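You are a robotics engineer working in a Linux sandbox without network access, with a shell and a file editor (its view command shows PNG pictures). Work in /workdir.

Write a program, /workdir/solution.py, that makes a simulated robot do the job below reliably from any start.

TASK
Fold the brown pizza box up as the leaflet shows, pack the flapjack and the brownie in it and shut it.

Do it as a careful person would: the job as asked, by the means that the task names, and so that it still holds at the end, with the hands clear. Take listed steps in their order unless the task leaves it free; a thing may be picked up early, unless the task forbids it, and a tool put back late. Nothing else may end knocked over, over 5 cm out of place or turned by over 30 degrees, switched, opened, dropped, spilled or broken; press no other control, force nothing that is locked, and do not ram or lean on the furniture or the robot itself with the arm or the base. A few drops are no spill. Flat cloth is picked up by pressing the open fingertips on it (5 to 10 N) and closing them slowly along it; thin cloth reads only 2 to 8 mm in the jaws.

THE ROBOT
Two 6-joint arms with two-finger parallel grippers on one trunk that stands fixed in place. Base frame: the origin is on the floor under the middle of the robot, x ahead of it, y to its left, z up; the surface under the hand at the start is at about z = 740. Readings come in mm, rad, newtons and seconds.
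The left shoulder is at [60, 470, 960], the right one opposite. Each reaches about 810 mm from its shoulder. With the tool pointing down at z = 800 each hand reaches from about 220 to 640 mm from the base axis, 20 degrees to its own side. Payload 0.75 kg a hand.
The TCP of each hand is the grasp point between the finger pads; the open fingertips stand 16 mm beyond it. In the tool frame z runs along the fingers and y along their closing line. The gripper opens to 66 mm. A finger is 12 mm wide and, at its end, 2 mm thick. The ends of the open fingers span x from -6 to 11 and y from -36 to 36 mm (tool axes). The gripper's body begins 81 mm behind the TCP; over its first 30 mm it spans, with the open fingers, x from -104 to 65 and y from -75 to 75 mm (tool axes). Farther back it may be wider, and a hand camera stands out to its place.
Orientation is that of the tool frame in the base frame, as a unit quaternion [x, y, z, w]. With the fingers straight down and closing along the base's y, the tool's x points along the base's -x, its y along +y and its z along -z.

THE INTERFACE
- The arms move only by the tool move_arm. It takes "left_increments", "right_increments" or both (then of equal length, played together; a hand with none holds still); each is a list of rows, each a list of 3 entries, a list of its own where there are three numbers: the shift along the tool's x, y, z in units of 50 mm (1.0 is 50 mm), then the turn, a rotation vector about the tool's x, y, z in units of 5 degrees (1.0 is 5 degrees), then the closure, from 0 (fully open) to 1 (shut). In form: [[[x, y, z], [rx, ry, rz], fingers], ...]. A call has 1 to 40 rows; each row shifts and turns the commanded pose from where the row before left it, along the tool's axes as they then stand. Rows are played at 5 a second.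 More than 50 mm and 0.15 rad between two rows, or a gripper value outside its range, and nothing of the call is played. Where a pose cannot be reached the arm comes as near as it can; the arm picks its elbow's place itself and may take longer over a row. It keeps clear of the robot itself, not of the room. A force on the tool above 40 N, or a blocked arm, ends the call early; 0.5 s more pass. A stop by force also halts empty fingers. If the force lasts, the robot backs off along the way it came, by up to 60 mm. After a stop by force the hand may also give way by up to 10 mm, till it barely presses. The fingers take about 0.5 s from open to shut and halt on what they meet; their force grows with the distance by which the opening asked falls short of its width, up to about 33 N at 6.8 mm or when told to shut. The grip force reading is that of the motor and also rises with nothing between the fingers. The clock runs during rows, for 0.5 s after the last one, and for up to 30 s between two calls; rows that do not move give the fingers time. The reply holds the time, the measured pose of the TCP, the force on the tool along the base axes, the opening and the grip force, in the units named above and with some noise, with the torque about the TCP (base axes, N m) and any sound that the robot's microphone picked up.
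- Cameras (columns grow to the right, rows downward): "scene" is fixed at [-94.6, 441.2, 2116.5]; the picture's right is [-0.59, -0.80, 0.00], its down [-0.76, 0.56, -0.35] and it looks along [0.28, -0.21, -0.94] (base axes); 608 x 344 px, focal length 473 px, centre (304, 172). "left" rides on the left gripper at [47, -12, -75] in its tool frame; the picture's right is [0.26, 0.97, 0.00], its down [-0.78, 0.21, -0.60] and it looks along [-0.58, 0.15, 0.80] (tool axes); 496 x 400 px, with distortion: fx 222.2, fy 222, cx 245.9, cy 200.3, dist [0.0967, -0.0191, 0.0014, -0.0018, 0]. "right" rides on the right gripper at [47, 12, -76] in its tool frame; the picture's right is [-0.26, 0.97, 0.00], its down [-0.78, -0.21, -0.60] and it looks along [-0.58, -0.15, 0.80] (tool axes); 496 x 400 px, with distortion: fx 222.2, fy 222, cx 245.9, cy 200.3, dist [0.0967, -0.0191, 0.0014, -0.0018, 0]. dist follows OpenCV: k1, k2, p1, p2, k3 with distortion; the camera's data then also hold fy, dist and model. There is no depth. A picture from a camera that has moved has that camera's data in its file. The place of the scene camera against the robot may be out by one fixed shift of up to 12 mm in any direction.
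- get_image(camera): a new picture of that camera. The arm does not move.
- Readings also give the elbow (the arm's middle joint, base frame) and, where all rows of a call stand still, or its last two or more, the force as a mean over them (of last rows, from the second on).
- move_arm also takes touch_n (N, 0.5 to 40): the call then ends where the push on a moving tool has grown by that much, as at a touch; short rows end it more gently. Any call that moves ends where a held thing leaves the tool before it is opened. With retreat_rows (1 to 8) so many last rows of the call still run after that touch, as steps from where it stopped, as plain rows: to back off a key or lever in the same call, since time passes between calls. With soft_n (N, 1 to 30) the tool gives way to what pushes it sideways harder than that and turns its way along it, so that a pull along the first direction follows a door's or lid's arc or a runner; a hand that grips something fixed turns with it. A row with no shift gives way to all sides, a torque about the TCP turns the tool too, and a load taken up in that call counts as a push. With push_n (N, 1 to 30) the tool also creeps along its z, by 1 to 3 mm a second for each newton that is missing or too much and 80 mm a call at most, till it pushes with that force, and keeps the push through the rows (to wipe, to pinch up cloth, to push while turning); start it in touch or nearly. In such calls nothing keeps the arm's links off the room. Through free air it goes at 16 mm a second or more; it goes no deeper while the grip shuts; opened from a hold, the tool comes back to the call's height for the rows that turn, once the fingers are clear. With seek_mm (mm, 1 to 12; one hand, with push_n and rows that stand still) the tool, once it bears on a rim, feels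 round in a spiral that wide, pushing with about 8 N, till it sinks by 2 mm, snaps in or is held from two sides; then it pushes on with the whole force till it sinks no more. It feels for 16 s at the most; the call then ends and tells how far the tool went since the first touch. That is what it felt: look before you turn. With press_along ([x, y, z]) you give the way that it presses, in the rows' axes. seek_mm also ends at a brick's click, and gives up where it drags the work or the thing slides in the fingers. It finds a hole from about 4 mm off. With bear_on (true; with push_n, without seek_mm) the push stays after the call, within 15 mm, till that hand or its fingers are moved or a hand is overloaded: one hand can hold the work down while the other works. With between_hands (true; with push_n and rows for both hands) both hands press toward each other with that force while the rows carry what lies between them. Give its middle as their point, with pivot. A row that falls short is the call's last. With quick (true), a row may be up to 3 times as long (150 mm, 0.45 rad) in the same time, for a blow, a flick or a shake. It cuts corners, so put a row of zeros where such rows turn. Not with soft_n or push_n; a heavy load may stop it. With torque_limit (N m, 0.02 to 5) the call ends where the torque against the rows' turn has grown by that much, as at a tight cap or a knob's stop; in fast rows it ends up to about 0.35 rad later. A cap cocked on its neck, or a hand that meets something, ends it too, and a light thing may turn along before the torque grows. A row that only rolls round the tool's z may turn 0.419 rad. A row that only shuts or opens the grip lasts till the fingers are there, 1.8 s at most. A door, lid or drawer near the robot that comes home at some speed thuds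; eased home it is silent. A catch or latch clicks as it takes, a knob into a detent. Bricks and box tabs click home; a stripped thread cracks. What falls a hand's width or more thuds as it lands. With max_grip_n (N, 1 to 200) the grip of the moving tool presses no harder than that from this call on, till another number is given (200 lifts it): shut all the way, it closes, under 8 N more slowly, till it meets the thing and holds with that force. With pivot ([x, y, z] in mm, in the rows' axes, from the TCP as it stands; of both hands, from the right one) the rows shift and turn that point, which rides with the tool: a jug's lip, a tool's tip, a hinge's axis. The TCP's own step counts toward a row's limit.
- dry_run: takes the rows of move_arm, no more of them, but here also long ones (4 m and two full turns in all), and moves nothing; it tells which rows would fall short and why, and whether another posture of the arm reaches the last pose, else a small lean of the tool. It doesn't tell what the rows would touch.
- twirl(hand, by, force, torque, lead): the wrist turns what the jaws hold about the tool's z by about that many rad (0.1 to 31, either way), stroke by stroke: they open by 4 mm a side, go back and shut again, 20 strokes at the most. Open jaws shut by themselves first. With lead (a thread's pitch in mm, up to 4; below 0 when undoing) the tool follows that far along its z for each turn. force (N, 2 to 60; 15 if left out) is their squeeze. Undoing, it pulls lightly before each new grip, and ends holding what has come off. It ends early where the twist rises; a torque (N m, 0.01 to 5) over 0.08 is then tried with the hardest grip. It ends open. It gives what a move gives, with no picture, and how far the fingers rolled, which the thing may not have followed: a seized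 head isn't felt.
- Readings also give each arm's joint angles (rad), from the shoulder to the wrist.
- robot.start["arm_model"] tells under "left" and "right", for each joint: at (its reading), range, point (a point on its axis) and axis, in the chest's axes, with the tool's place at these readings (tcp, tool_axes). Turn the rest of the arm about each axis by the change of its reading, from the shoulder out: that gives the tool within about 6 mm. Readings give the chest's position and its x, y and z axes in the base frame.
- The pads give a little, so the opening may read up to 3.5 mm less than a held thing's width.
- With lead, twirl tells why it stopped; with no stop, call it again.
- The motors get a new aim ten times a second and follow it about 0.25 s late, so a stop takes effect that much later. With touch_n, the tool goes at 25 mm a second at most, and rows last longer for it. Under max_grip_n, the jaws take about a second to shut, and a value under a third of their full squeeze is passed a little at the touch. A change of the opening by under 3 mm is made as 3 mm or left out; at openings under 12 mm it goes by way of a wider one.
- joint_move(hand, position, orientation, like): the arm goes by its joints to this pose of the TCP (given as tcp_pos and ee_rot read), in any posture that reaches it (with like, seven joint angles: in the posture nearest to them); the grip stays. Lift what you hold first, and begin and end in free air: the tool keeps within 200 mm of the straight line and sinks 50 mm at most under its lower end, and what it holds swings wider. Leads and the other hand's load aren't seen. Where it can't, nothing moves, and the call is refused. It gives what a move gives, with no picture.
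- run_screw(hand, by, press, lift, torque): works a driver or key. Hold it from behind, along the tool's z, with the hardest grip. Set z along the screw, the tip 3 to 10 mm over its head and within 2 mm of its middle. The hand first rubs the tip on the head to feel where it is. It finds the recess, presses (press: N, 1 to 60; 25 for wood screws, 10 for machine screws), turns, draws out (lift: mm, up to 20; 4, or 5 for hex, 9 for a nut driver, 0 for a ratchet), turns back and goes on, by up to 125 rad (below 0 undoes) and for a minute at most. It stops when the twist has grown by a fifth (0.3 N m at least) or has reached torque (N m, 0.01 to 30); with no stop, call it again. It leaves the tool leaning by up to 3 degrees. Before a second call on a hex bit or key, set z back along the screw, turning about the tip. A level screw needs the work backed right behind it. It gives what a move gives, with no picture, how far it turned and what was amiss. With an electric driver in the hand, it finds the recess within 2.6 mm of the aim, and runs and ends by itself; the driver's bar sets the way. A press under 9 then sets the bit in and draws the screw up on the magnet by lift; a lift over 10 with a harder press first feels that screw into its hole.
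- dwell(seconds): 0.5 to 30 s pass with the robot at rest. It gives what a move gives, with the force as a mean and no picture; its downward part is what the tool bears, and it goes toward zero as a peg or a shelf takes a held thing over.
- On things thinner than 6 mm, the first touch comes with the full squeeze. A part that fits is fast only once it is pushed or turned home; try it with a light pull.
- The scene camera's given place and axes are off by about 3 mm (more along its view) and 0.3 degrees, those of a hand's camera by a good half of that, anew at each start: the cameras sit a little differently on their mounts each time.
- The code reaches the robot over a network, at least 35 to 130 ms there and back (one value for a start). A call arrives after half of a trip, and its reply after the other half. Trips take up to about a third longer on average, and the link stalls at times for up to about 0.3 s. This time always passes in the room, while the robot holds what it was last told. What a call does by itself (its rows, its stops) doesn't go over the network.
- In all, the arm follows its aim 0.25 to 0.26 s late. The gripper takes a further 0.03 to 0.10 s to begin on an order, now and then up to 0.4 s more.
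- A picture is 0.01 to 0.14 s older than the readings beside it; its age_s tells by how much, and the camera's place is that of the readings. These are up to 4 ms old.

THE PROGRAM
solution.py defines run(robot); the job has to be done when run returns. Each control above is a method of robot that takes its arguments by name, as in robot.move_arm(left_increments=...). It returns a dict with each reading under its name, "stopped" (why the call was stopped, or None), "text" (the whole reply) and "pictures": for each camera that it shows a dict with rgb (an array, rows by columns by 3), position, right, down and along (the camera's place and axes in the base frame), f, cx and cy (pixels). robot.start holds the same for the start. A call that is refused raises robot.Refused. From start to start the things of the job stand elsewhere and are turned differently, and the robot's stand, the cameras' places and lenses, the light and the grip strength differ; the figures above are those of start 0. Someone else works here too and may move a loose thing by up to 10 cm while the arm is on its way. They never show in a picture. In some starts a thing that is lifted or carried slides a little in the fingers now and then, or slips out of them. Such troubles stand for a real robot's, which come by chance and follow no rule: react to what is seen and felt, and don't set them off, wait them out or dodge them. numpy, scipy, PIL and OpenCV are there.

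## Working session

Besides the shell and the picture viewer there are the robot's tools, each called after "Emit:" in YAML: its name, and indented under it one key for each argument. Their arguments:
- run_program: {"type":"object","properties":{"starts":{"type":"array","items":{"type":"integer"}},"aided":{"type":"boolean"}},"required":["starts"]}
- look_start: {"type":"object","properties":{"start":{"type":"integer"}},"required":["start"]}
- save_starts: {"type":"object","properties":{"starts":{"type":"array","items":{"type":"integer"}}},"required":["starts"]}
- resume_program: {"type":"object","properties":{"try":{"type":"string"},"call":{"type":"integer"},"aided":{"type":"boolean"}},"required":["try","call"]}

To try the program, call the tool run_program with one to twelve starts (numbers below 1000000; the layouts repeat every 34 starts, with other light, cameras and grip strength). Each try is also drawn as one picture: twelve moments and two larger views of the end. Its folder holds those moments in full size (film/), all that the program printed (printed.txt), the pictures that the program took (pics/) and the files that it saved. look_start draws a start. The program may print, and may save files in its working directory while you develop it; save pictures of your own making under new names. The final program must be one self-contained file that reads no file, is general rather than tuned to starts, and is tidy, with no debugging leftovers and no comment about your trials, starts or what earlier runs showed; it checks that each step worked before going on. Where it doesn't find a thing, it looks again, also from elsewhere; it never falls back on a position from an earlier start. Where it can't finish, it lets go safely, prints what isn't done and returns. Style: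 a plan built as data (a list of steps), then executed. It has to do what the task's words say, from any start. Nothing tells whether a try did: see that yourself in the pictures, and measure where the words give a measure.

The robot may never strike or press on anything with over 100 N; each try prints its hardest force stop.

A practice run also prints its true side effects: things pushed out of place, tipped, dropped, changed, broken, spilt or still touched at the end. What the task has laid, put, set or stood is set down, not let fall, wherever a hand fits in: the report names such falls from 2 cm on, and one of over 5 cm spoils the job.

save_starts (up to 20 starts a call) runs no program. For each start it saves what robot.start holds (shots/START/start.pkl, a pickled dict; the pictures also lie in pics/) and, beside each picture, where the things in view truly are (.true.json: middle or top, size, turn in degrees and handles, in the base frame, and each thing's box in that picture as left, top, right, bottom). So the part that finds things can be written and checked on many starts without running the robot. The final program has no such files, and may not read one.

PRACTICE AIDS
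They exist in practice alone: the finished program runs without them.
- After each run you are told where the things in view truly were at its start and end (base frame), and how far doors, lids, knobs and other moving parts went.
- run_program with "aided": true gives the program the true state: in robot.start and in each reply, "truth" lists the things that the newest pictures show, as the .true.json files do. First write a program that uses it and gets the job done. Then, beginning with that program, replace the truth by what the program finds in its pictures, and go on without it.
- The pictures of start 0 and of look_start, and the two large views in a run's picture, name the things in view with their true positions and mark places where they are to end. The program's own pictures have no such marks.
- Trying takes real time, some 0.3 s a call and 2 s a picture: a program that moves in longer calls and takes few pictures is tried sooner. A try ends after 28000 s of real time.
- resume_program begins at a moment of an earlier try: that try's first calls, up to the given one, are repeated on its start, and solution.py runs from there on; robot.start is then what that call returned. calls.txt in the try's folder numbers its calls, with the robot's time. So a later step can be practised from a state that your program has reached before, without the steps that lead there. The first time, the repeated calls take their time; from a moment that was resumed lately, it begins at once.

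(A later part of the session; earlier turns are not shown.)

```bash
cd /workdir; cat src/e_rig.py src/f_roles.py
```

```text
# ---------------------------------------------------------------- the room and moving about in it


class Room:
    """Where everything is."""

    def __init__(self, shoulders):
        self.shoulders = np.array(shoulders)
        self.leaflet = None            # a frame at the middle of its lower edge, x toward the wall
        self.box, self.bars = None, []
        self.cut_off = [np.zeros(3)]   # places on the table to which no way was found

    def clearance(self, balls, low=False):
        """The gap between each ball and the robot's mount, the leaflet and the wall. Low ones pass under the plate."""
        x, y, z, r = np.moveaxis(balls, -1, 0)
        aside = np.hypot(x - self.shoulders[0, 0], abs(y) - abs(self.shoulders[0, 1]))
        plate = np.max([x - PLATE_FRONT, z - PLATE_TOP, abs(y) - PLATE_END], 0)
        gap = np.minimum(plate, np.maximum(aside - 95, z - self.shoulders[0, 2] - 50))
        gap = np.where(low, np.hypot(x, y) - PLATE_FRONT, gap)
        if self.leaflet is None:
            return np.minimum(gap, z - TABLE - LEAFLET_HEIGHT - 10) - r
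        deep, along, high = np.moveaxis(apply(inv(self.leaflet), balls[..., :3]), -1, 0)
        board = np.maximum(high * sin(LEAFLET_LEAN) - deep * cos(LEAFLET_LEAN),
                           np.maximum(abs(along) - LEAFLET_WIDTH / 2, high - LEAFLET_HEIGHT))
        return np.minimum(gap, np.minimum(board - 10, TABLE_BACK - deep)) - r

    def support(self, points):
        """How far inside the table's edges these points lie."""
        deep, along, _ = np.moveaxis(apply(inv(self.leaflet), points), -1, 0)
        return np.minimum(np.minimum(deep - TABLE_FRONT, TABLE_BACK - deep), TABLE_END - abs(along))

    def put(self, bar, place):
        """Note where a bar lies, and whether that is on the card."""
        bar.expect_place(place, 4, 2)
        flat = [outline[:, :2].astype(np.float32) for outline in BOX.outlines(self.box.state)
                if outline[:, 2].max() < TABLE + 12]
        points = apply(bar.pose, with_column(.8 * BAR.border[0], 0))[:, :2]
        bar.height = CARD * any(cv2.pointPolygonTest(outline, point, False) > 0 for outline in flat for point in points)

    def loose_balls(self, but=None):
        return np.vstack([[0, 0, 0, 0]] + [thing.balls() for thing in [self.box] + self.bars if thing not in (None, but)])


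def search_way(start, target, clear):
    """Postures from start to target with clear ways between them, found by growing branches from both ends; or None."""
    random, trees = np.random.default_rng(0), ([[start]], [[target]])
    for k in range(1200):
        own, other = trees[k % 2], trees[1 - k % 2]
        aim = np.clip((start + target) / 2 + random.normal(size=6) * [30, 30, 35, 50, 25, 70], *LIMITS)
        branch = min(own, key=lambda branch: norm(branch[-1] - aim))
        new = branch[-1] + 25 * unit(aim - branch[-1])
        if clear(branch[-1], new):
            own.append(branch + [new])
            near = min(other, key=lambda branch: norm(branch[-1] - new))
            if clear(new, near[-1]):
                rest = (own[-1] + near[::-1])[::1 - k % 2 * 2]
                stops = [rest.pop(0)]
                while rest:
                    farthest = next((n for n in range(len(rest) - 1, 0, -1) if clear(stops[-1], rest[n])), 0)
                    stops, rest = stops + [rest[farthest]], rest[farthest + 1:]
                return stops
    return None


class Rig:
    """Both arms, their cameras and the room."""

    def __init__(self, robot):
        self.robot = robot
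        self.arms = [Arm(name, robot.start) for name in ('left', 'right')]
        self.room = Room([arm.shoulder for arm in self.arms])
        self.heard = ''

    def other(self, arm):
        return self.arms[arm is self.arms[0]]

    def take(self, reply):
        for arm in self.arms:
            arm.read(reply)
            if reply['stopped']:
                arm.sent = arm.command(arm.q)      # a stop leaves the arm held where it is
        self.heard += ''.join(line for line in reply['text'].splitlines() if line.startswith('heard'))
        return reply['stopped']

    def play(self, aims, **options):
        """Lead the arms through their lists of aims, together. Where fingers only lose touch, they carry on."""
        count, done, stops = max(map(len, aims.values())), 0, 0
        aims = {arm: own + [arm.aim(arm.goal)] * (count - len(own)) for arm, own in aims.items()}
        while done < count:
            rows, served = {arm.name + '_increments': [] for arm in aims}, []
            while done < count:
                parts = max(len(between(arm.sent, own[done][0], 48, 8.3)) for arm, own in aims.items())
                if len(served) + parts > 40:
                    break
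                for arm, own in aims.items():
                    rows[arm.name + '_increments'] += arm.rows(*own[done], parts)
                served, done = served + [done] * parts, done + 1
            carrying = any(arm.holds_bar for arm in aims)
            stopped = self.take(self.robot.move_arm(**rows, **options))
            if stopped:
                if 'held thing left' not in stopped or carrying or stops > 5:
                    raise Trouble(stopped)
                row = re.search(r'row (\d+)', stopped)
                done, stops = served[min(int(row[1]), len(served)) - 1 if row else -1], stops + 1

    def go(self, arm, ways, within=np.eye(4), **options):
        self.play({arm: arm.aims([way.within(within) for way in ways])}, **options)

    def wait(self, seconds):
        self.take(self.robot.dwell(seconds=seconds))

    def look(self, arm=None):
        name = arm.name if arm else 'scene'
        view = View(self.robot.get_image(camera=name)['pictures'][name], arm)
        for other in self.arms:
            if other is not arm:
                view.hide_balls(other.balls(other.q, other.width))
        return view

    def room_for(self, arm, q, gap, bar=None, grip=None):
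        """How near the arm, and the bar that it holds in that grip, come to anything at each of these postures."""
        balls, other = arm.balls(q, gap), self.other(arm)
        if bar:
            balls = np.concatenate([placed(arm.forward(q) @ inv(grip), BAR_BALLS), balls], -2)
        near = apart(balls, other.balls(other.q, other.gap)) - 10
        outer = balls[..., :-UPPER_ARM_BALLS, :]
        things = np.minimum(apart(outer, self.room.loose_balls(bar)), outer[..., 2] - outer[..., 3] - TABLE)
        return np.minimum(near.min(-1), np.minimum(things, self.room.clearance(outer)).min(-1))

    def route(self, arm, start, target, gap, *load):
        """A clear way in joint space from one posture to another, or None."""
        def rising(q, by):
            """Postures that lead straight up from one."""
            heights = np.linspace(0, by, int(by / 70) + 2)[1:]
            ups, spare = arm.solve(shift(z=heights) @ arm.forward(q))
            return [up if able else q - [0, h / 12, 0, 0, 0, 0] for up, able, h in zip(ups, spare > 0, heights)]

        def through(stops):
            return np.vstack([arm.swing(a, b) for a, b in zip(stops, stops[1:])])

        def clear(*stops):
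            path = through(stops)
            near_ends = (at_ends + cdist(path, [start, target]) / 2).min(1)
            needed = np.maximum(min(margin, *at_ends), np.minimum(near_ends, 6))
            return arm.slack(path).min() > slack and (self.room_for(arm, path, gap, *load) >= needed).all()

        at_ends = self.room_for(arm, np.array([start, target]), gap, *load) - 3
        slack = min(0, arm.slack(start), arm.slack(target)) - 6
        middles = [rising((start + target) / 2, height)[-1:] for height in (25, 60, 140)]
        overhead = [np.r_[q[0], self.home(arm)[1:5], q[5]] for q in (start, target)]
        options = [[], *middles] + [rising(start, h) + rising(target, h)[::-1] for h in (50, 120)]
        options += [rising(start, up) + vias + rising(target, down)[::-1] for up, down in grid(*[(10, 80, 200)] * 2)
                    for vias in (middles[-1], [self.home(arm)], overhead)]
        for margin, vias in itertools.product((20, 10), options):
            if clear(start, *vias, target):
                return through([start, *vias, target])
        stops = search_way(start, target, clear)
        return stops and through(stops)

    def travel(self, arm, target, gap=None, *load):
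        """Bring a hand through free air to a posture."""
        arm.gap = arm.gap if gap is None else gap
        path = self.route(arm, arm.goal, target, arm.gap, *load)
        if path is None:
            raise Trouble(f'no clear way for the {arm.name} hand')
        self.play({arm: [arm.aim(q) for q in path]})
        arm.sync()

    def travel_to(self, arm, pose, gap=None, *load):
        q, slack = arm.solve(pose)
        if slack < -10:
            raise Trouble(f'the {arm.name} hand cannot reach')
        self.travel(arm, q, gap, *load)

    @staticmethod
    def home(arm):
        return np.array([-10 * arm.side, -25, 95, 0, 85, 0])

    def go_home(self, arm):
        if abs(arm.goal - self.home(arm)).max() > 5:
            self.travel(arm, self.home(arm))

    def withdraw(self):
        """Let go, draw the fingers back the way they point, and take both arms home."""
        arms = sorted(self.arms, key=lambda arm: -arm.tip[2, 3])
        busy = [arm for arm in arms if self.room_for(arm, arm.q[None], arm.width)[0] < 15 or arm.width > arm.gap + 1]
        for arm in arms:
            arm.goal, arm.load = arm.q, np.zeros(3)
        for arm in busy:
            arm.gap = OPEN if arm.width > 6 else 24 * (arm.width > 1)
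        if busy:
            self.play({arm: [arm.aim(arm.goal)] * 3 for arm in busy}, max_grip_n=FULL_GRIP)
        for arm in busy:
            for back in (shift(z=25) @ arm.tip @ shift(z=-65), shift(z=70) @ arm.tip, arm.tip @ shift(z=-40)):
                if arm.solve(back)[1] > -8:
                    self.go(arm, [Way(back, arm.gap, pace=12)])
                    break
        for arm in arms:
            self.go_home(arm)

    def recover(self):
        """Withdraw, and try again if something stops a hand on its way."""
        for _ in range(3):
            with suppress(Trouble):
                return self.withdraw()
        raise Trouble('the hands are not free')

    def confirm(self, arm, thing):
        """Correct a thing's place by what the hand's camera shows, till a picture needs no correction."""
        first = thing.state[:2].copy()
        for _ in range(3):
            belief, view = thing.roughly(4, 1.5, 6), self.look(arm)
            view = view.of_bar(thing, self.room.box) if thing.shape is BAR else view
            fit = fit_outline(view, thing.shape, belief.state, belief.cov, TIGHT, NARROW)
            if fit.due < 20:
                return
            if fit.share < .45 or norm(fit.state[:2] - first) > 16:
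                break
            thing.expect_place(fit.state[:3], 2, 1)
            if norm(fit.state[:2] - belief.state[:2]) < 2.5:
                return
        raise Trouble('a thing is not where it was')

    def look_over(self, target, aside=(0, 0), height=340):
        """A view of the target from as nearly above it, or above a point beside it, as a hand can get."""
        options = []
        for arm in self.arms:
            q = self.viewpoints(arm, target, [height, height + 70], [0, 10, 20, 32, 45])
            off = norm((arm.forward(q) @ arm.camera)[:, :2, 3] - target[:2] - aside, axis=1)
            options += zip(off + norm(q - arm.goal, axis=1) / 3, itertools.repeat(arm), q)
        if not options:
            raise Trouble('no place to look from')
        _, arm, q = min(options, key=lambda option: option[0])
        self.go_home(self.other(arm))
        self.travel(arm, q, OPEN)
        view = self.look(arm)
        self.go_home(arm)
        return view

    def viewpoints(self, arm, target, distances, tilts):
        """Free postures in which the hand's camera has the target in view, clear of the fingers."""
        azimuth, tilt, roll, distance = grid(range(0, 360, 30), tilts, range(0, 360, 30), distances).T
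        cameras = shift(*target) @ pointing(azimuth, tilt, roll) @ shift(z=-distance) @ turn('x', -14)
        q, slack = arm.solve(cameras @ inv(arm.camera))
        q = q[slack > 10]
        return q[self.room_for(arm, q, OPEN) > 25] if len(q) else q



# ---------------------------------------------------------------- sharing a step out between the hands

ENOUGH = 25.0                          # room to spare beyond this counts no more
UP = np.array([0, 0, 1.])


@dataclass
class Role:
    """One manner in which a hand can do its part of a step: named beats, each a list of waypoints."""
    beats: dict                        # in the box's frame
    cost: float = 0
    pick: tuple = ()                   # poses in the base frame by which the hand first takes a bar


class Part:
    """All roles for one part of a step, boiled down to key poses."""

    def __init__(self, roles, course, touched):
        obstacles = raised_balls(course, without=touched)
        self.roles = list(roles)
        self.keys, last = [], None     # (beat, index)
        for beat, ways in self.roles[0].beats.items():
            for k, way in enumerate(ways):
                if last is None or k == len(ways) - 1 or norm(to_vector(inv(last) @ way.pose)) > 30:
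                    self.keys.append((beat, k))
                    last = way.pose
        self.gaps = [self.roles[0].beats[beat][k].gap for beat, k in self.keys]
        ways = [[role.beats[beat][k] for beat, k in self.keys] for role in self.roles]
        balls = placed(np.array([[way.pose for way in row] for row in ways]), np.array(list(map(hand_balls, self.gaps))))
        poses = np.array([[shift(*np.divide(way.load, STIFFNESS)) @ way.pose for way in row] for row in ways])
        room = np.minimum(apart(balls, obstacles).min((1, 2)) + (6 if touched else -3),
                          (balls @ [0, 0, 1, -1])[..., UPPER_HAND].min((1, 2)))
        fit = room > 0
        self.roles = [role for role, good in zip(self.roles, fit) if good]
        self.poses, self.balls, self.room = poses[fit], balls[fit], np.minimum(2 * room[fit], ENOUGH)
        self.costs = np.array([role.cost for role in self.roles])
        self.loads = np.array([[way.load for way in row] for row in ways], float)[fit]
        self.presses = [k for k, way in enumerate(ways[0]) if way.load[2] < 0 and way.pose[2, 3] < 15]

    def fitness(self, arm, room, pose):
        """For each role, its postures and how much the arm has to spare in it with the box at that pose."""
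        q, slack = arm.solve(pose @ self.poses)
        supported = room.support(apply(pose, self.balls[:, self.presses, 0, :3])).min(1, initial=np.inf) - 12
        levers = (pose @ self.poses)[..., :3, 3] - arm.shoulder
        swerve = GIVE[0] * abs(np.cross(levers, self.loads @ pose[:3, :3].T)[..., 2]).max(1) / 1000
        strength = 1 / (1 + (swerve / MOST_GIVE) ** 8)         # an arm is weak across the way that it reaches
        spare = np.min([slack.min(1), self.room, supported], 0)
        spare = np.minimum(spare, 4 + (spare - 4) * strength)
        spare[abs(np.diff(q, axis=1)).max((1, 2)) > 120] = -1
        able = spare > 0
        if able.any():
            near = room.clearance(placed(pose, self.balls[able].reshape(-1, 4))).reshape(able.sum(), -1)
            spare[able] = np.minimum(spare[able], near.min(1))
        return q, spare

    def moments(self, other, order):
        """Pairs of own and other keys: the one hand moves while the other stands where it last stopped."""
        times = [[order.index(beat) for beat, _ in part.keys] for part in (self, other)]
        pairs = [(i, np.searchsorted(times[1], t) - 1) for i, t in enumerate(times[0]) if times[1][0] < t < times[1][-1]]
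        pairs += [(np.searchsorted(times[0], t) - 1, j) for j, t in enumerate(times[1]) if times[0][0] < t < times[0][-1]]
        return pairs


@dataclass
class Cast:
    """Which arm takes the leading role, and the roles of the other arm."""
    spare: float
    arm: Arm
    roles: list


class Casting:
    """Finds the best cast of a step for any place of the box."""

    def __init__(self, rig, step, angles, now=True):
        self.rig = rig
        leading, *helping = step.parts(angles)
        course = [angles | change for change in step.course]
        self.lead = Part(leading, course, step.touched)
        self.helps = [Part(roles, course[:min(stages, default=None)], touched) for roles, touched, *stages in helping]
        self.moments = [self.lead.moments(part, step.order) for part in self.helps]
        self.between = [np.min([[apart(part.balls[:, j], balls[i]).min(1) for balls in self.lead.balls]
                                for i, j in moments], 0) - 10 for part, moments in zip(self.helps, self.moments)]
        low = self.lead.balls.reshape(-1, 4)
        self.floor = np.vstack([low[low[:, 2] - low[:, 3] < BAR.thickness + 4], floor_balls(course)])
        self.raised = thinned(raised_balls(course), 16)
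        picks = np.array([role.pick * now for role in self.lead.roles]).reshape(len(self.lead.roles), -1, 4, 4)
        self.picking = placed(picks, hand_balls(OPEN)).reshape(len(picks), -1, 4)
        room = rig.room.clearance(self.picking).min(1, initial=ENOUGH)
        self.reach = {arm: np.minimum(arm.solve(picks)[1].min(1, initial=ENOUGH), room) for arm in rig.arms}

    def best(self, place):
        pose, room, best = on_table(*place), self.rig.room, Cast(0, None, [])
        for arm in self.rig.arms:
            q, spare = self.lead.fitness(arm, room, pose)
            spare = np.minimum(spare, self.reach[arm]) - self.lead.costs
            if spare.max() <= best.spare:
                continue
            helps = [part.fitness(self.rig.other(arm), room, pose) for part in self.helps]
            for k in np.argsort(-spare)[:8]:
                if spare[k] <= best.spare:
                    break
                chosen = [self.partner(n, arm, k, q[k], *fit, best.spare) for n, fit in enumerate(helps)]
                picking = 2 * apart(self.picking[k], placed(pose, self.raised)).min(initial=ENOUGH)
                total = min([spare[k], picking] + [score for score, _ in chosen])
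                if total > best.spare:
                    best = Cast(total, arm, [self.lead.roles[k]] + [role for _, role in chosen])
        return best

    def partner(self, n, arm, k, lead_q, q, spare, least):
        """The role for a helping part that goes best with the leading role k, and its score."""
        part, other, best = self.helps[n], self.rig.other(arm), (least, None)
        own, theirs = np.array(self.moments[n]).T
        bound = np.minimum(spare, self.between[n][k]) - part.costs
        tries = [j for j in np.argsort(-bound)[:12] if bound[j] > least]
        if tries:
            lead = arm.balls(lead_q[own], OPEN)
            for j, balls in zip(tries, other.balls(q[tries][:, theirs], 0)):
                if bound[j] > best[0]:
                    near = min(min(apart(a[ARM], b).min(), apart(b[ARM], a).min()) for a, b in zip(lead, balls))
                    best = max(best, (min(bound[j], near - 15), part.roles[j]), key=lambda pair: pair[0])
        return best


def raised_balls(course, without=()):
    """Balls along the panels that stand up at some time, in the box's frame."""
    balls = np.vstack([BOX.balls(BOX.state(angles), without) for angles in course]) - [0, 0, TABLE, 0]
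    return np.vstack([balls[balls[:, 2] > 12], [0, 0, -1e3, 0]])


def floor_balls(course):
    """Balls along the panels that come as low as a bar's top at some time, in the box's frame."""
    balls = np.vstack([BOX.balls(BOX.state(angles)) for angles in course]) - [0, 0, TABLE, 0]
    return balls[balls[:, 2] < BAR.thickness + 8]


class Hand:
    """An arm at work in a role."""

    def __init__(self, rig, arm, role):
        self.rig, self.arm, self.role = rig, arm, role
        self.frame = rig.room.box.pose

    def come(self, beat, look=True):
        """Go to where the beat begins and take a fresh look at the box from there."""
        box, first = self.rig.room.box, self.role.beats[beat][0]
        self.rig.travel_to(self.arm, box.pose @ first.pose, first.gap)
        if look:
            self.rig.confirm(self.arm, box)
        self.frame = box.pose

    def play(self, beat, braced_by=None):
        self.follow(self.role.beats[beat], braced_by)

    def follow(self, ways, braced_by=None):
        """A hand that holds the box meanwhile leans against the push."""
        aims = {hand.arm: [] for hand in (self, braced_by) if hand}
        for way in ways:
            own = self.arm.aims([way.within(self.frame)])
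            aims[self.arm] += own
            if braced_by:
                holder, against = braced_by.arm, -.7 * self.arm.load[:2]
                aims[holder] += holder.brace(np.r_[against / max(1, norm(against) / 12), holder.load[2]], len(own))
        self.rig.play(aims)

    @property
    def lag(self):
        """From where the fingers were meant to be to where they are, in the box's axes."""
        return self.frame[:3, :3].T @ (self.arm.tip - self.arm.forward(self.arm.goal))[:3, 3]

    def feel(self, beat, direction, braced_by=None):
        """Play a beat that ends against something, and shift the role to where that was met."""
        self.play(beat, braced_by)
        off = self.lag @ direction
        self.frame = self.frame @ shift(*off * direction)
        return off

    def hold_down(self, force, look=True):
        """Press on the box till the arm's own reading shows about that force."""
        self.come('hold', look)
        self.feel('hold', UP)
        way = self.role.beats['hold'][-1]
        for _ in range(3):
            missing = force - self.arm.force[2]
            if abs(missing) > 2:
                way = replace(way, load=way.load - .7 * missing * UP, rest=2)
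                self.follow([way])
```

```bash
cd /workdir; cat src/g_steps.py
```

```text
# ---------------------------------------------------------------- the steps

SIDES = {'right': 1, 'left': -1}
FRONT = ('front wall', 'wall top', 'inner wall')
FRONT_EARS = ('right front ear', 'left front ear')
WALLS = ('right wall', 'left wall')
LID = ('back wall', 'lid', 'flap', 'right wing', 'left wing')
SPRING_BACK = .585                     # a crease that is held for SETTING seconds keeps this share of its angle
SETTING = 7
HOVER = 100.0
EDGE_PUSH = 17.0
TILTS = (15, 28, 40)                   # of fingers that press on card; leaning farther, they slide


def leaning(lean, side, flip):
    """Fingers down, leaning toward x and toward y; the jaws close along x."""
    return turn('y', -lean) @ turn('x', side) @ pointing(0, 0, 90 * flip)


def rear_tip(hand, gap):
    """The lowest corner of the rear finger of a leaning hand, in the hand's own frame."""
    return shift(-5 * np.sign(round(hand[2, 0], 1)), -np.sign(hand[0, 1]) * gap / 2)


def on_arc(angle, radius, height=0.0):
    """x and z of a point on a panel that is folded up by the angle, in the frame of its crease."""
    return -radius * cos(angle), height + radius * sin(angle)


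def push(angle, inward, onward):
    """A force on a panel that is folded up by the angle: toward its crease, and round it."""
    return inward * cos(angle) + onward * sin(angle), 0, onward * cos(angle) - inward * sin(angle)


def within(pose, **beats):
    return {beat: [way.within(pose) for way in ways] for beat, ways in beats.items()}


def pressing(spots):
    """Roles that hold the box down with shut fingers on one of the spots."""
    for spot, azimuth, tilt, roll in itertools.product(spots, range(0, 360, 45), TILTS, range(0, 360, 90)):
        above, near, on = (shift(*spot, z) @ pointing(azimuth, tilt, roll) for z in (HOVER, CARD + 9, CARD))
        yield Role({'hold': [Way(above, 0), Way(near, 0), Way(on, 0, -3 * UP, pace=3), Way(on, 0, -12 * UP, rest=2)],
                    'let go': [Way(on, 0, -6 * UP), Way(near, 0, pace=5), Way(above, 0)]}, cost=(tilt / 25) ** 2)


def pinch(angles, panel, side, u, v, tilt, flip):
    """The hand astride an upright panel at a point of the blank; a tilt above zero points it toward the lid."""
    part = shift(z=-TABLE) @ BOX.parts(BOX.state(angles))[BOX.names.index(panel)]
    return part @ shift(side * u, v, CARD / 2) @ turn('z', 90 + side * (90 - tilt)) @ turn('y', 90) @ turn('z', 90 * flip)


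def standing_walls(angles):
    return [(wall, side) for wall, side in zip(WALLS, SIDES.values()) if angles[wall] > 70]


def wall_grips(angles, places, tilts):
    """Poses astride the side walls that stand."""
    for (wall, side), v, tilt, flip in itertools.product(standing_walls(angles), places, tilts, (1, -1)):
        yield pinch(angles, wall, side, 86.5 + 32 + abs(tilt) / 8, v, tilt, flip)


def taking(pose, gap=44):
    return [Way(shift(z=65) @ pose, gap), Way(pose, gap, rest=1), Way(pose, 0, rest=3)]


def leaving(pose, gap=30):
    return [Way(pose, gap, rest=2), Way(shift(z=65) @ pose, gap)]


def check_pinch(hand):
    if not 1 < hand.arm.width < 6:
        raise Trouble(f'the {hand.arm.name} hand has no card in it')


class Step:
    title = ''
    order = ()                         # of the beats of all its parts
    touched = ()                       # the panels that the leading hand may touch
    course = [{}]                      # angles that the box goes through; the last are the result
    mishaps = []                       # angles that it may be left with instead
    supports = np.zeros((0, 2))        # points in the box's frame that need the table under them
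    focus = (0, 0)                     # the point from above which the result shows

    def parts(self, angles):
        """The roles for the leading hand; then for each part of the other hand its roles, what they touch,
        and through how many stages of the course they stay, if not through all."""
        raise NotImplementedError

    def situation(self, angles):
        """What the roles depend on, as far as it can come to differ from what was planned."""
        return None

    def make_ready(self, rig, later):
        """Do one thing that has to come first, and tell whether there was any."""
        return False

    def perform(self, rig, *hands):
        raise NotImplementedError

    def done(self, rig):
        raise NotImplementedError


class Crease(Step):
    """Lift a flat panel by its edge, and bend it so far over that it springs back to the angle wanted."""
    order = ('hold', 'touch', 'push', 'flick', 'reach', 'bend', 'back', 'let go')

    def __init__(self, panel, length, angle, least, carried=()):
        self.title, self.panel, self.length = f'fold up the {panel}', panel, length
        self.angle, self.least, self.peak, self.reached = angle, least, angle / SPRING_BACK, None
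        self.touched, self.crease, self.slips = (panel, *carried), BOX.panels[panel].crease, 0
        self.course = [{panel: a} for a in (60, 120, self.peak)] + [{panel: angle} | dict.fromkeys(carried, -30)]
        self.mishaps = [{panel: a} | dict.fromkeys(carried, 0) for a in (0, 20, 40, 65)]
        self.supports = apply(self.crease, np.array([[-length - 10, 0, 0], [100, 0, 0]]))[:, :2]
        self.focus = self.supports[1]

    def situation(self, angles):
        return self.slips or None

    def parts(self, angles):
        spots = apply(self.crease, grid([90, 115, 140], [0], [0]))[:, :2]
        return [(self.lifting(angles.get(self.panel, 0), side, flip) for side in (-35, -25, -15, 15, 25, 35)
                 for flip in (1, -1)), (pressing(spots), ())]

    def lifting(self, start, side, flip):
        hand, edge, radius = leaning(9, side, flip), self.length, self.length - 12

        def at(x, z, gap=OPEN, **more):
            return Way(shift(x, 0, z) @ hand @ inv(rear_tip(hand, gap)), gap, **more)

        def on_face(angle, force, gap=22, **more):
            return at(*on_arc(angle - atan(CARD / 2, radius), radius, CARD / 2), gap, load=push(angle, 0, force), **more)

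        def under_edge(angle):
            x, z = on_arc(angle, edge)
            return at(x + 1, max(z - 14, 1), load=(4, 0, 1.5 * (z > 15)), pace=6)

        outside, rest, inward, beats = -edge - 11, self.peak * SPRING_BACK, EDGE_PUSH + 2 * self.slips, {}
        above = at(outside, HOVER - 10)
        if start < 10:
            beats = dict(
                touch=[above, at(outside, 12), at(outside, 0, load=(0, 0, -6), pace=4, rest=1)],
                push=[at(outside + 2, 0, load=(0, 0, -2)), at(-edge, 0, load=(0, 0, -2), pace=3),
                      at(-edge, 0, load=push(0, 9, 0)), at(-edge, 0, load=push(0, inward, 0), rest=1)],
                flick=[at(*on_arc(a, edge), load=push(a, inward, min(a, 5.5))) for a in (0, 15, 29, 40, 50)])
            above, start = at(*on_arc(42, edge + 30)), 20
        arc = [under_edge(a) for a in (15, 25, 35, 45, 60, 75) if a > min(start - 12, 50)]
        return Role(within(
            self.crease, **beats,
            reach=[above, at(outside - 4, 40), at(outside, on_arc(max(start - 12, 0), edge)[1] / 2 + 1, pace=10)],
            bend=arc + [on_face(88, 4, rest=1)] + [on_face(a, 4, pace=8) for a in np.linspace(88, self.peak - 12, 7)[1:]]
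            + [on_face(self.peak, 4, pace=4, rest=1)],
            back=[on_face(a, 0) for a in np.linspace(self.peak, rest, 6)[1:]]
            + [on_face(rest - 24, 0, 44), at(on_arc(rest - 24, radius)[0], HOVER - 10, 44)]), cost=abs(abs(side) - 22) / 6)

    def finger(self, hand):
        """At what angle about the crease the rear fingertip is, and how far from the crease."""
        tip = inv(hand.frame @ self.crease) @ hand.arm.tip
        x, _, z = (tip @ rear_tip(tip, hand.arm.gap))[:3, 3] - [0, 0, CARD / 2]
        return atan(z, -x) + atan(CARD / 2, np.hypot(x, z)), np.hypot(x, z)

    def flick(self, hand, holder):
        """Push on the edge so hard that friction carries it up with the finger."""
        hand.come('touch')
        hand.feel('touch', UP)
        if hand.feel('push', self.crease[:3, 0], holder) > 9:
            raise Trouble('the finger rode over the edge')
        pushing = -hand.arm.force @ (hand.frame @ self.crease)[:3, 0]
        more = np.clip(EDGE_PUSH / max(pushing, 1), 1, 1.25)
        first, *rest = [replace(way, load=more * way.load) for way in hand.role.beats['flick']]
        hand.follow([replace(first, rest=1), *rest], holder)
        if not 5 < self.finger(hand)[0] < 110:
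            self.slips += 1
            raise Trouble('the finger slipped off the edge')

    def perform(self, rig, hand, holder):
        holder.hold_down(27)
        if 'flick' in hand.role.beats:
            self.flick(hand, holder)
        else:
            hand.come('reach')
        hand.play('reach', holder)
        hand.play('bend', holder)
        for force in range(6, 25, 2):
            if self.finger(hand)[0] > self.peak - 2:
                break
            load = self.crease[:3, :3] @ push(self.peak, 0, force)
            hand.follow([replace(hand.role.beats['bend'][-1], load=load)], holder)
        rig.wait(SETTING)
        self.reached = self.finger(hand)[0]
        hand.play('back', holder)
        holder.play('let go')

    def done(self, rig):
        angle = rig.room.box.angles[self.panel]
        if self.reached and self.angle / 2 < angle < self.least:
            self.peak = min(self.reached + (self.angle - angle) / SPRING_BACK, self.peak + 8, 168)
        self.reached = None
        return angle >= self.least


class Ear(Step):
    """Pinch an ear from above and twist it in."""
    order = ('hold', 'take', 'twist', 'back', 'let go')
    peak = 151

    def __init__(self, side, end):
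        self.panel, self.side, self.end = f'{side} {end} ear', SIDES[side], 1 if end == 'back' else -1
        self.title, self.touched, self.twisted = f'fold in the {self.panel}', (self.panel,), False
        self.wall = f'{side} wall'
        self.course = [{self.panel: a, self.wall: 90} for a in (self.peak, 88)]
        self.mishaps = [{self.panel: a} for a in (-45, -15, 15)]

    def parts(self, angles):
        spots = grid([-45 * self.side], [-180, -40, 40, 130])
        return [(self.twisting(angles, tilt, flip) for tilt in (-15, 0, 15) for flip in (1, -1)), (pressing(spots), ())]

    def twisting(self, angles, tilt, flip):
        def at(angle, wall=91):
            return pinch({self.panel: angle, self.wall: wall}, self.panel, self.side, 86.5 + 34, self.end * (88.3 + 44),
                         tilt, flip)

        start = angles[self.panel]
        return Role({'take': taking(at(start, angles[self.wall]), 58),
                     'twist': [Way(at(a), 0) for a in np.linspace(start, self.peak, 16)[1:]],
                     'back': [Way(at(a), 0) for a in np.linspace(self.peak, 88, 6)[1:]] + leaving(at(88))}, abs(tilt) / 2)

    def perform(self, rig, hand, holder):
        holder.hold_down(18)
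        hand.come('take')
        hand.play('take')
        check_pinch(hand)
        hand.play('twist')
        rig.wait(SETTING)
        check_pinch(hand)
        self.twisted = True
        hand.play('back')
        holder.play('let go')

    def done(self, rig):
        return self.twisted and rig.room.box.angles[self.panel] > 55


class RaiseFront(Step):
    """Tip the box up by a side wall, put a finger under the front and fold that up at its lowest crease."""
    title = 'fold up the front wall'
    order = ('take', 'tip', 'under', 'lower', 'hold', 'fold', 'back', 'let go')
    touched = FRONT
    course = [{'front wall': a} for a in (20, 92, 48)]
    mishaps = [{'front wall': a} for a in (0, 15, 30)]
    supports = np.array([[0, -150.]])
    focus = (0, -40)

    def parts(self, angles):
        return [(self.folding(side, flip) for side in (-30, -15, 0, 15, 30) for flip in (1, -1)),
                (map(self.tipping, wall_grips(angles, (-20, 10, 40), (-40, -20, 0))), WALLS),
                (pressing(grid([-25, 25], [0, 35])), ())]

    @staticmethod
    def tipping(grip):
        lid_end = shift(y=372)
        return Role({'take': taking(grip), 'tip': [Way(lid_end @ turn('x', -4.5) @ inv(lid_end) @ grip, 0, pace=6)],
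                     'lower': [Way(shift(z=2) @ grip, 0, pace=6)] + leaving(shift(z=2) @ grip, 44)})

    @staticmethod
    def folding(side, flip):
        def at(x, z, lean, **more):
            hand = leaning(lean, side, flip)
            return Way(shift(x, 0, z) @ hand @ inv(rear_tip(hand, OPEN)), **more)

        return Role(within(
            BOX.panels['front wall'].crease,
            under=[at(-175, 60, 50), at(-165, 8, 50), at(-100, 8, 50, pace=10), at(-95, 18, 50, pace=10)],
            fold=[at(*on_arc(a, r), lean, pace=10)
                  for a, r, lean in ((25, 95, 45), (45, 92, 35), (60, 90, 25), (75, 90, 15), (92, 90, 10))],
            back=[at(*on_arc(a, r), 10) for a, r in ((70, 90), (45, 105), (42, 150))] + [at(-130, 140, 10)]),
            cost=abs(side) / 8)

    def perform(self, rig, hand, lifter, holder):
        hand.come('under')
        lifter.come('take')
        lifter.play('take')
        check_pinch(lifter)
        lifter.play('tip')
        check_pinch(lifter)
        hand.play('under')
        lifter.play('lower')
        holder.hold_down(20, look=False)
        hand.play('fold')
        rig.wait(3)
        hand.play('back')
        holder.play('let go')

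    def done(self, rig):
        return rig.room.box.angles['front wall'] > 36


class RollFront(Step):
    """Roll the inner wall over the front ears, then squeeze and rock it till its tabs click into the base."""
    title = 'roll the inner wall over and lock it'
    order = ('hold', 'roll', 'clasp', 'let go', 'squeeze', 'rock', 'leave')
    touched = FRONT + FRONT_EARS
    course = [dict(zip(FRONT, (90, 80, 100))) | dict.fromkeys(FRONT_EARS + WALLS, 90)]
    mishaps = [dict(zip(FRONT, angles)) for angles in ((48, 0, 0), (52, 30, 15), (52, 54, 32), (55, 50, 60))]
    focus = (0, -40)

    def situation(self, angles):
        """Whether the front is curled so far already that a push on the inner wall would flatten it."""
        return sum(angles[panel] for panel in FRONT) > 145 or None

    def parts(self, angles):
        return [(self.rolling(self.situation(angles), side, flip) for side in (-20, -10, 0, 10, 20) for flip in (1, -1)),
                (pressing(grid([-25, 25], [35, 70])), ())]

    @staticmethod
    def rolling(curled, side, flip):
        def astride(x, z, lean, gap, **more):
            return Way(shift(x, 0, z) @ leaning(lean, side, flip), gap, **more)

        def ahead(x, z, lean, load=(0, 0, 0), pace=8):
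            return Way(astride(x, z, lean, OPEN).pose @ shift(y=-flip * OPEN / 2), OPEN, load, pace)

        def behind(x, z, lean, gap=OPEN, load=(0, 0, 0), pace=8):
            return Way(astride(x, z, lean, gap).pose @ shift(y=flip * gap / 2), gap, load, pace)

        if curled:
            roll = [behind(-90, 90, 40), behind(-55, 30, 40, pace=12), behind(-20, 40, 32, load=(3, 0, 0)),
                    behind(-2, 44, 26, 56, (5, 0, 0)), behind(-2, 42, 22, 42, (5, 0, 0))]
            clasp = [behind(-2, 36, 12, 36, (4, 0, -3), 4), astride(13, 26, 0, 29, pace=4, rest=1)]
        else:
            over = [ahead(*on_arc(90 + a, 24, 58.6), 25 if a < 30 else 15, np.add(push(90 + a, 0, 6), (2, 0, 0)))
                    for a in range(20, 121, 20)]
            roll = [ahead(-110, 140, 25), ahead(-95, 70, 25, pace=20), ahead(-50, 75, 25, (2, 0, 0)),
                    ahead(-3, 82.6, 25, (4, 0, 0)), *over, ahead(28, 36, 8, (0, 0, -4)), ahead(28, 28, 4, (0, 0, -3))]
            clasp = [astride(8, 24, 0, 40, rest=1), astride(13, 26, 0, 29, rest=1)]
        return Role(within(
            BOX.panels['front wall'].crease, roll=roll, clasp=clasp,
            squeeze=[astride(7, 24, -15, 29, pace=3), astride(7, 24, -15, 0, load=(0, 0, -4), rest=3)],
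            rock=[astride(x, 24, lean, 0, load=(0, 0, -4), rest=2)
                  for lean, x in ((-10, 5), (-5, 4), (0, 3.5), (4, 3.5), (-5, 3), (-12, 1))],
            leave=[astride(3.5, 24, 0, 0)] + leaving(astride(3.5, 24, 0, 0).pose, OPEN)), cost=abs(side) / 4)

    def perform(self, rig, hand, holder):
        holder.hold_down(22)
        hand.come('roll')
        rig.heard = ''
        hand.play('roll', holder)
        hand.play('clasp', holder)
        holder.play('let go')
        rig.room.box.expect_angles(self.course[-1], 5)
        rig.go_home(holder.arm)
        hand.play('squeeze')
        for _ in range(4):
            hand.play('rock')
            if 'click' in rig.heard:
                break
        hand.play('leave')

    def done(self, rig):
        return rig.room.box.angles['front wall'] > 80


class RaiseLid(Step):
    """Pinch a wing and swing the lid up about the back wall's crease, so that it stays partly raised."""
    title = 'raise the lid'
    order = ('hold', 'take', 'swing', 'back', 'let go')
    touched = LID
    peak, rest = 72, 28
    course = [{'back wall': peak, 'lid': 6}, {'back wall': rest, 'lid': 0}]
    mishaps = [{'back wall': 0, 'lid': 0}]
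    focus = (0, 150)

    def parts(self, angles):
        grips = itertools.product(SIDES, (215, 245, 275), (-45, -30, -15), (1, -1))
        return [(self.swinging(angles, *grip) for grip in grips), (pressing(grid([-30, 30], [-20, 25])), ())]

    def swinging(self, angles, side, v, tilt, flip):
        def at(angle):
            return pinch(angles | {'back wall': angle, 'lid': angle / 12}, wing, SIDES[side], 82 + 29, v, tilt, flip)

        wing, start = f'{side} wing', angles['back wall']
        free = at(self.rest)
        return Role({'take': taking(at(start)),
                     'swing': [Way(at(a), 0, pace=12) for a in np.linspace(start, self.peak, 10)[1:]],
                     'back': [Way(at(a), 0) for a in np.linspace(self.peak, self.rest, 5)[1:]]
                     + [Way(free, 30, rest=2), Way(free @ shift(z=-70), 30)]}, abs(tilt + 30) / 10)

    def perform(self, rig, hand, holder):
        holder.hold_down(20)
        hand.come('take')
        hand.play('take')
        check_pinch(hand)
        hand.play('swing')
        rig.wait(SETTING)
        hand.play('back')
        holder.play('let go')

    def done(self, rig):
        return rig.room.box.angles['back wall'] > 17


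def on_lid(back_wall, lid, along, off=0.0):
    """The point so far along the lid from its crease and so far off its outer face."""
    pose = (shift(0, 91.5, CARD / 2) @ turn('x', back_wall) @ shift(y=57) @ turn('x', lid)
            @ shift(0, along, -CARD / 2 - off))
    return shift(*pose[:3, 3])


class Shut(Step):
    """One hand pushes the lid up and over; the other curls the flap in behind the front wall and presses the lid home."""
    title = 'shut the lid'
    order = ('take', 'raise', 'free', 'lower', 'catch', 'block', 'curl', 'tuck', 'press', 'off', 'leave')
    touched = LID
    course = [{'back wall': b, 'lid': a} for b, a in ((60, 10), (90, 24), (90, 45))] + [
        {'back wall': 89, 'lid': 92, 'flap': 87, 'right back ear': 90, 'left back ear': 90}]
    mishaps = [{'back wall': b, 'lid': a}
               for b, a in ((27, 0), (46, 12), (48, 35), (55, 55), (85, 45), (85, 65), (88, 78))]
    stages = ((45, 8, 145, 60), (62, 11, 142, 58), (80, 14, 139, 55), (90, 23, 136, 50), (90, 36, 122, 47),
              (90, 50, 108, 50), (90, 62, 95, 55))     # back wall, lid, where on the lid to push, tilt of the fingers
    steadied = 114                     # till the lid has swung so far, the other hand holds the box

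    def parts(self, angles):
        return [(self.pushing(min(angles['back wall'], 88), angles['lid'], side, roll)
                 for side in range(-40, 41, 10) for roll in range(0, 360, 45)),
                (map(self.steadying, wall_grips(angles, (-35, -27, -20), (30, 38, 46, 54))), WALLS, 2),
                ((self.tucking(side, flip) for side in (-20, -10, 0, 10, 20) for flip in (1, -1)), LID)]

    @staticmethod
    def steadying(grip):
        return Role({'take': [Way(grip @ shift(z=-90), 30), Way(grip, 30, rest=2), Way(grip, 0, (0, 0, -2), rest=3)],
                     'free': [Way(grip, 26, rest=2), Way(grip @ shift(z=-145), 26)]})

    def pushing(self, back_wall, lid, side, roll):
        def at(point, tilt, **more):
            return Way(point @ turn('x', -tilt) @ turn('y', side) @ pointing(-90, 0, roll), 0, **more)

        stages = [(b, max(a, min(lid, 62)), along, tilt) for b, a, along, tilt in self.stages if b > back_wall]
        ways = [at(on_lid(*pose), tilt, pace=10) for *pose, tilt in stages]
        steadied = sum(b + a <= self.steadied for b, a, *_ in stages)
        return Role({
            'raise': [at(on_lid(back_wall, lid, stages[0][2], 45), stages[0][3])] + ways[:steadied],
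            'lower': ways[steadied:],
            'block': [at(on_lid(90, 62, 80, 20), 55), at(shift(0, 125, 100), 50), at(shift(0, 125, 45), 35),
                      at(shift(0, 96, 45), 30, pace=10)],
            'leave': [at(shift(0, 125, 45), 30), at(shift(0, 135, HOVER + 20), 30)]}, cost=abs(side) / 8)

    @staticmethod
    def tucking(side, flip):
        def at(short, tilt, gap, onward=0, down=0):
            upper = on_lid(90, 90 - short, 143.5)
            return Way(upper @ turn('z', 90) @ leaning(tilt, side, flip) @ shift(y=-flip * gap / 2), gap,
                       (0, onward, -down), pace=8)

        first = at(25, 18, 53, 0, 2)
        return Role({
            'catch': [Way(shift(0, -60, 75) @ first.pose, 53), Way(shift(0, -6, 22) @ first.pose, 53), first],
            'curl': [at(24, 27, 46, 2, 2), replace(at(22, 35, 39, 3, 3), rest=1)],
            'tuck': [at(16, 41, 39, 3, 3), at(12, 44, 39, 3, 3), at(12, 25, 50, 0, 3), at(11, 12, OPEN, 0, 3)],
            'press': [at(5, 10, OPEN, 0, 4), at(0, 10, OPEN, 0, 6)],
            'off': [at(3, 10, OPEN), replace(at(28, 10, OPEN), pace=20)]}, cost=abs(side) / 4)

    def perform(self, rig, pusher, steadier, tucker):
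        steadying = len(pusher.role.beats['raise']) > 1
        if steadying:
            steadier.come('take')
            steadier.play('take')
            check_pinch(steadier)
        pusher.come('raise', look=not steadying)
        if steadying:
            pusher.play('raise')
            rig.wait(4)
            steadier.play('free')
        pusher.play('lower')
        rig.room.box.expect_angles({'back wall': 90, 'lid': 62}, 5)
        tucker.come('catch')
        pusher.frame = tucker.frame
        tucker.play('catch')
        pusher.play('block')
        for beat in ('curl', 'tuck', 'press'):
            tucker.play(beat, pusher)
            if tucker.lag[2] > 12 or tucker.arm.width > tucker.arm.gap + 8:
                raise Trouble('the flap did not go in')
        rig.wait(8)
        tucker.play('off')
        pusher.play('leave')

    def done(self, rig):
        """Only a slanting view shows whether the lid is all the way down."""
        box = rig.room.box
        if box.angles['back wall'] + box.angles['lid'] > 160:
            box.expect_angles(self.course[-1], 3)
            inspect(rig, [{'lid': 88}], beside=260 * box.pose[:2, 1])
        return box.angles['back wall'] + box.angles['lid'] > 173
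```

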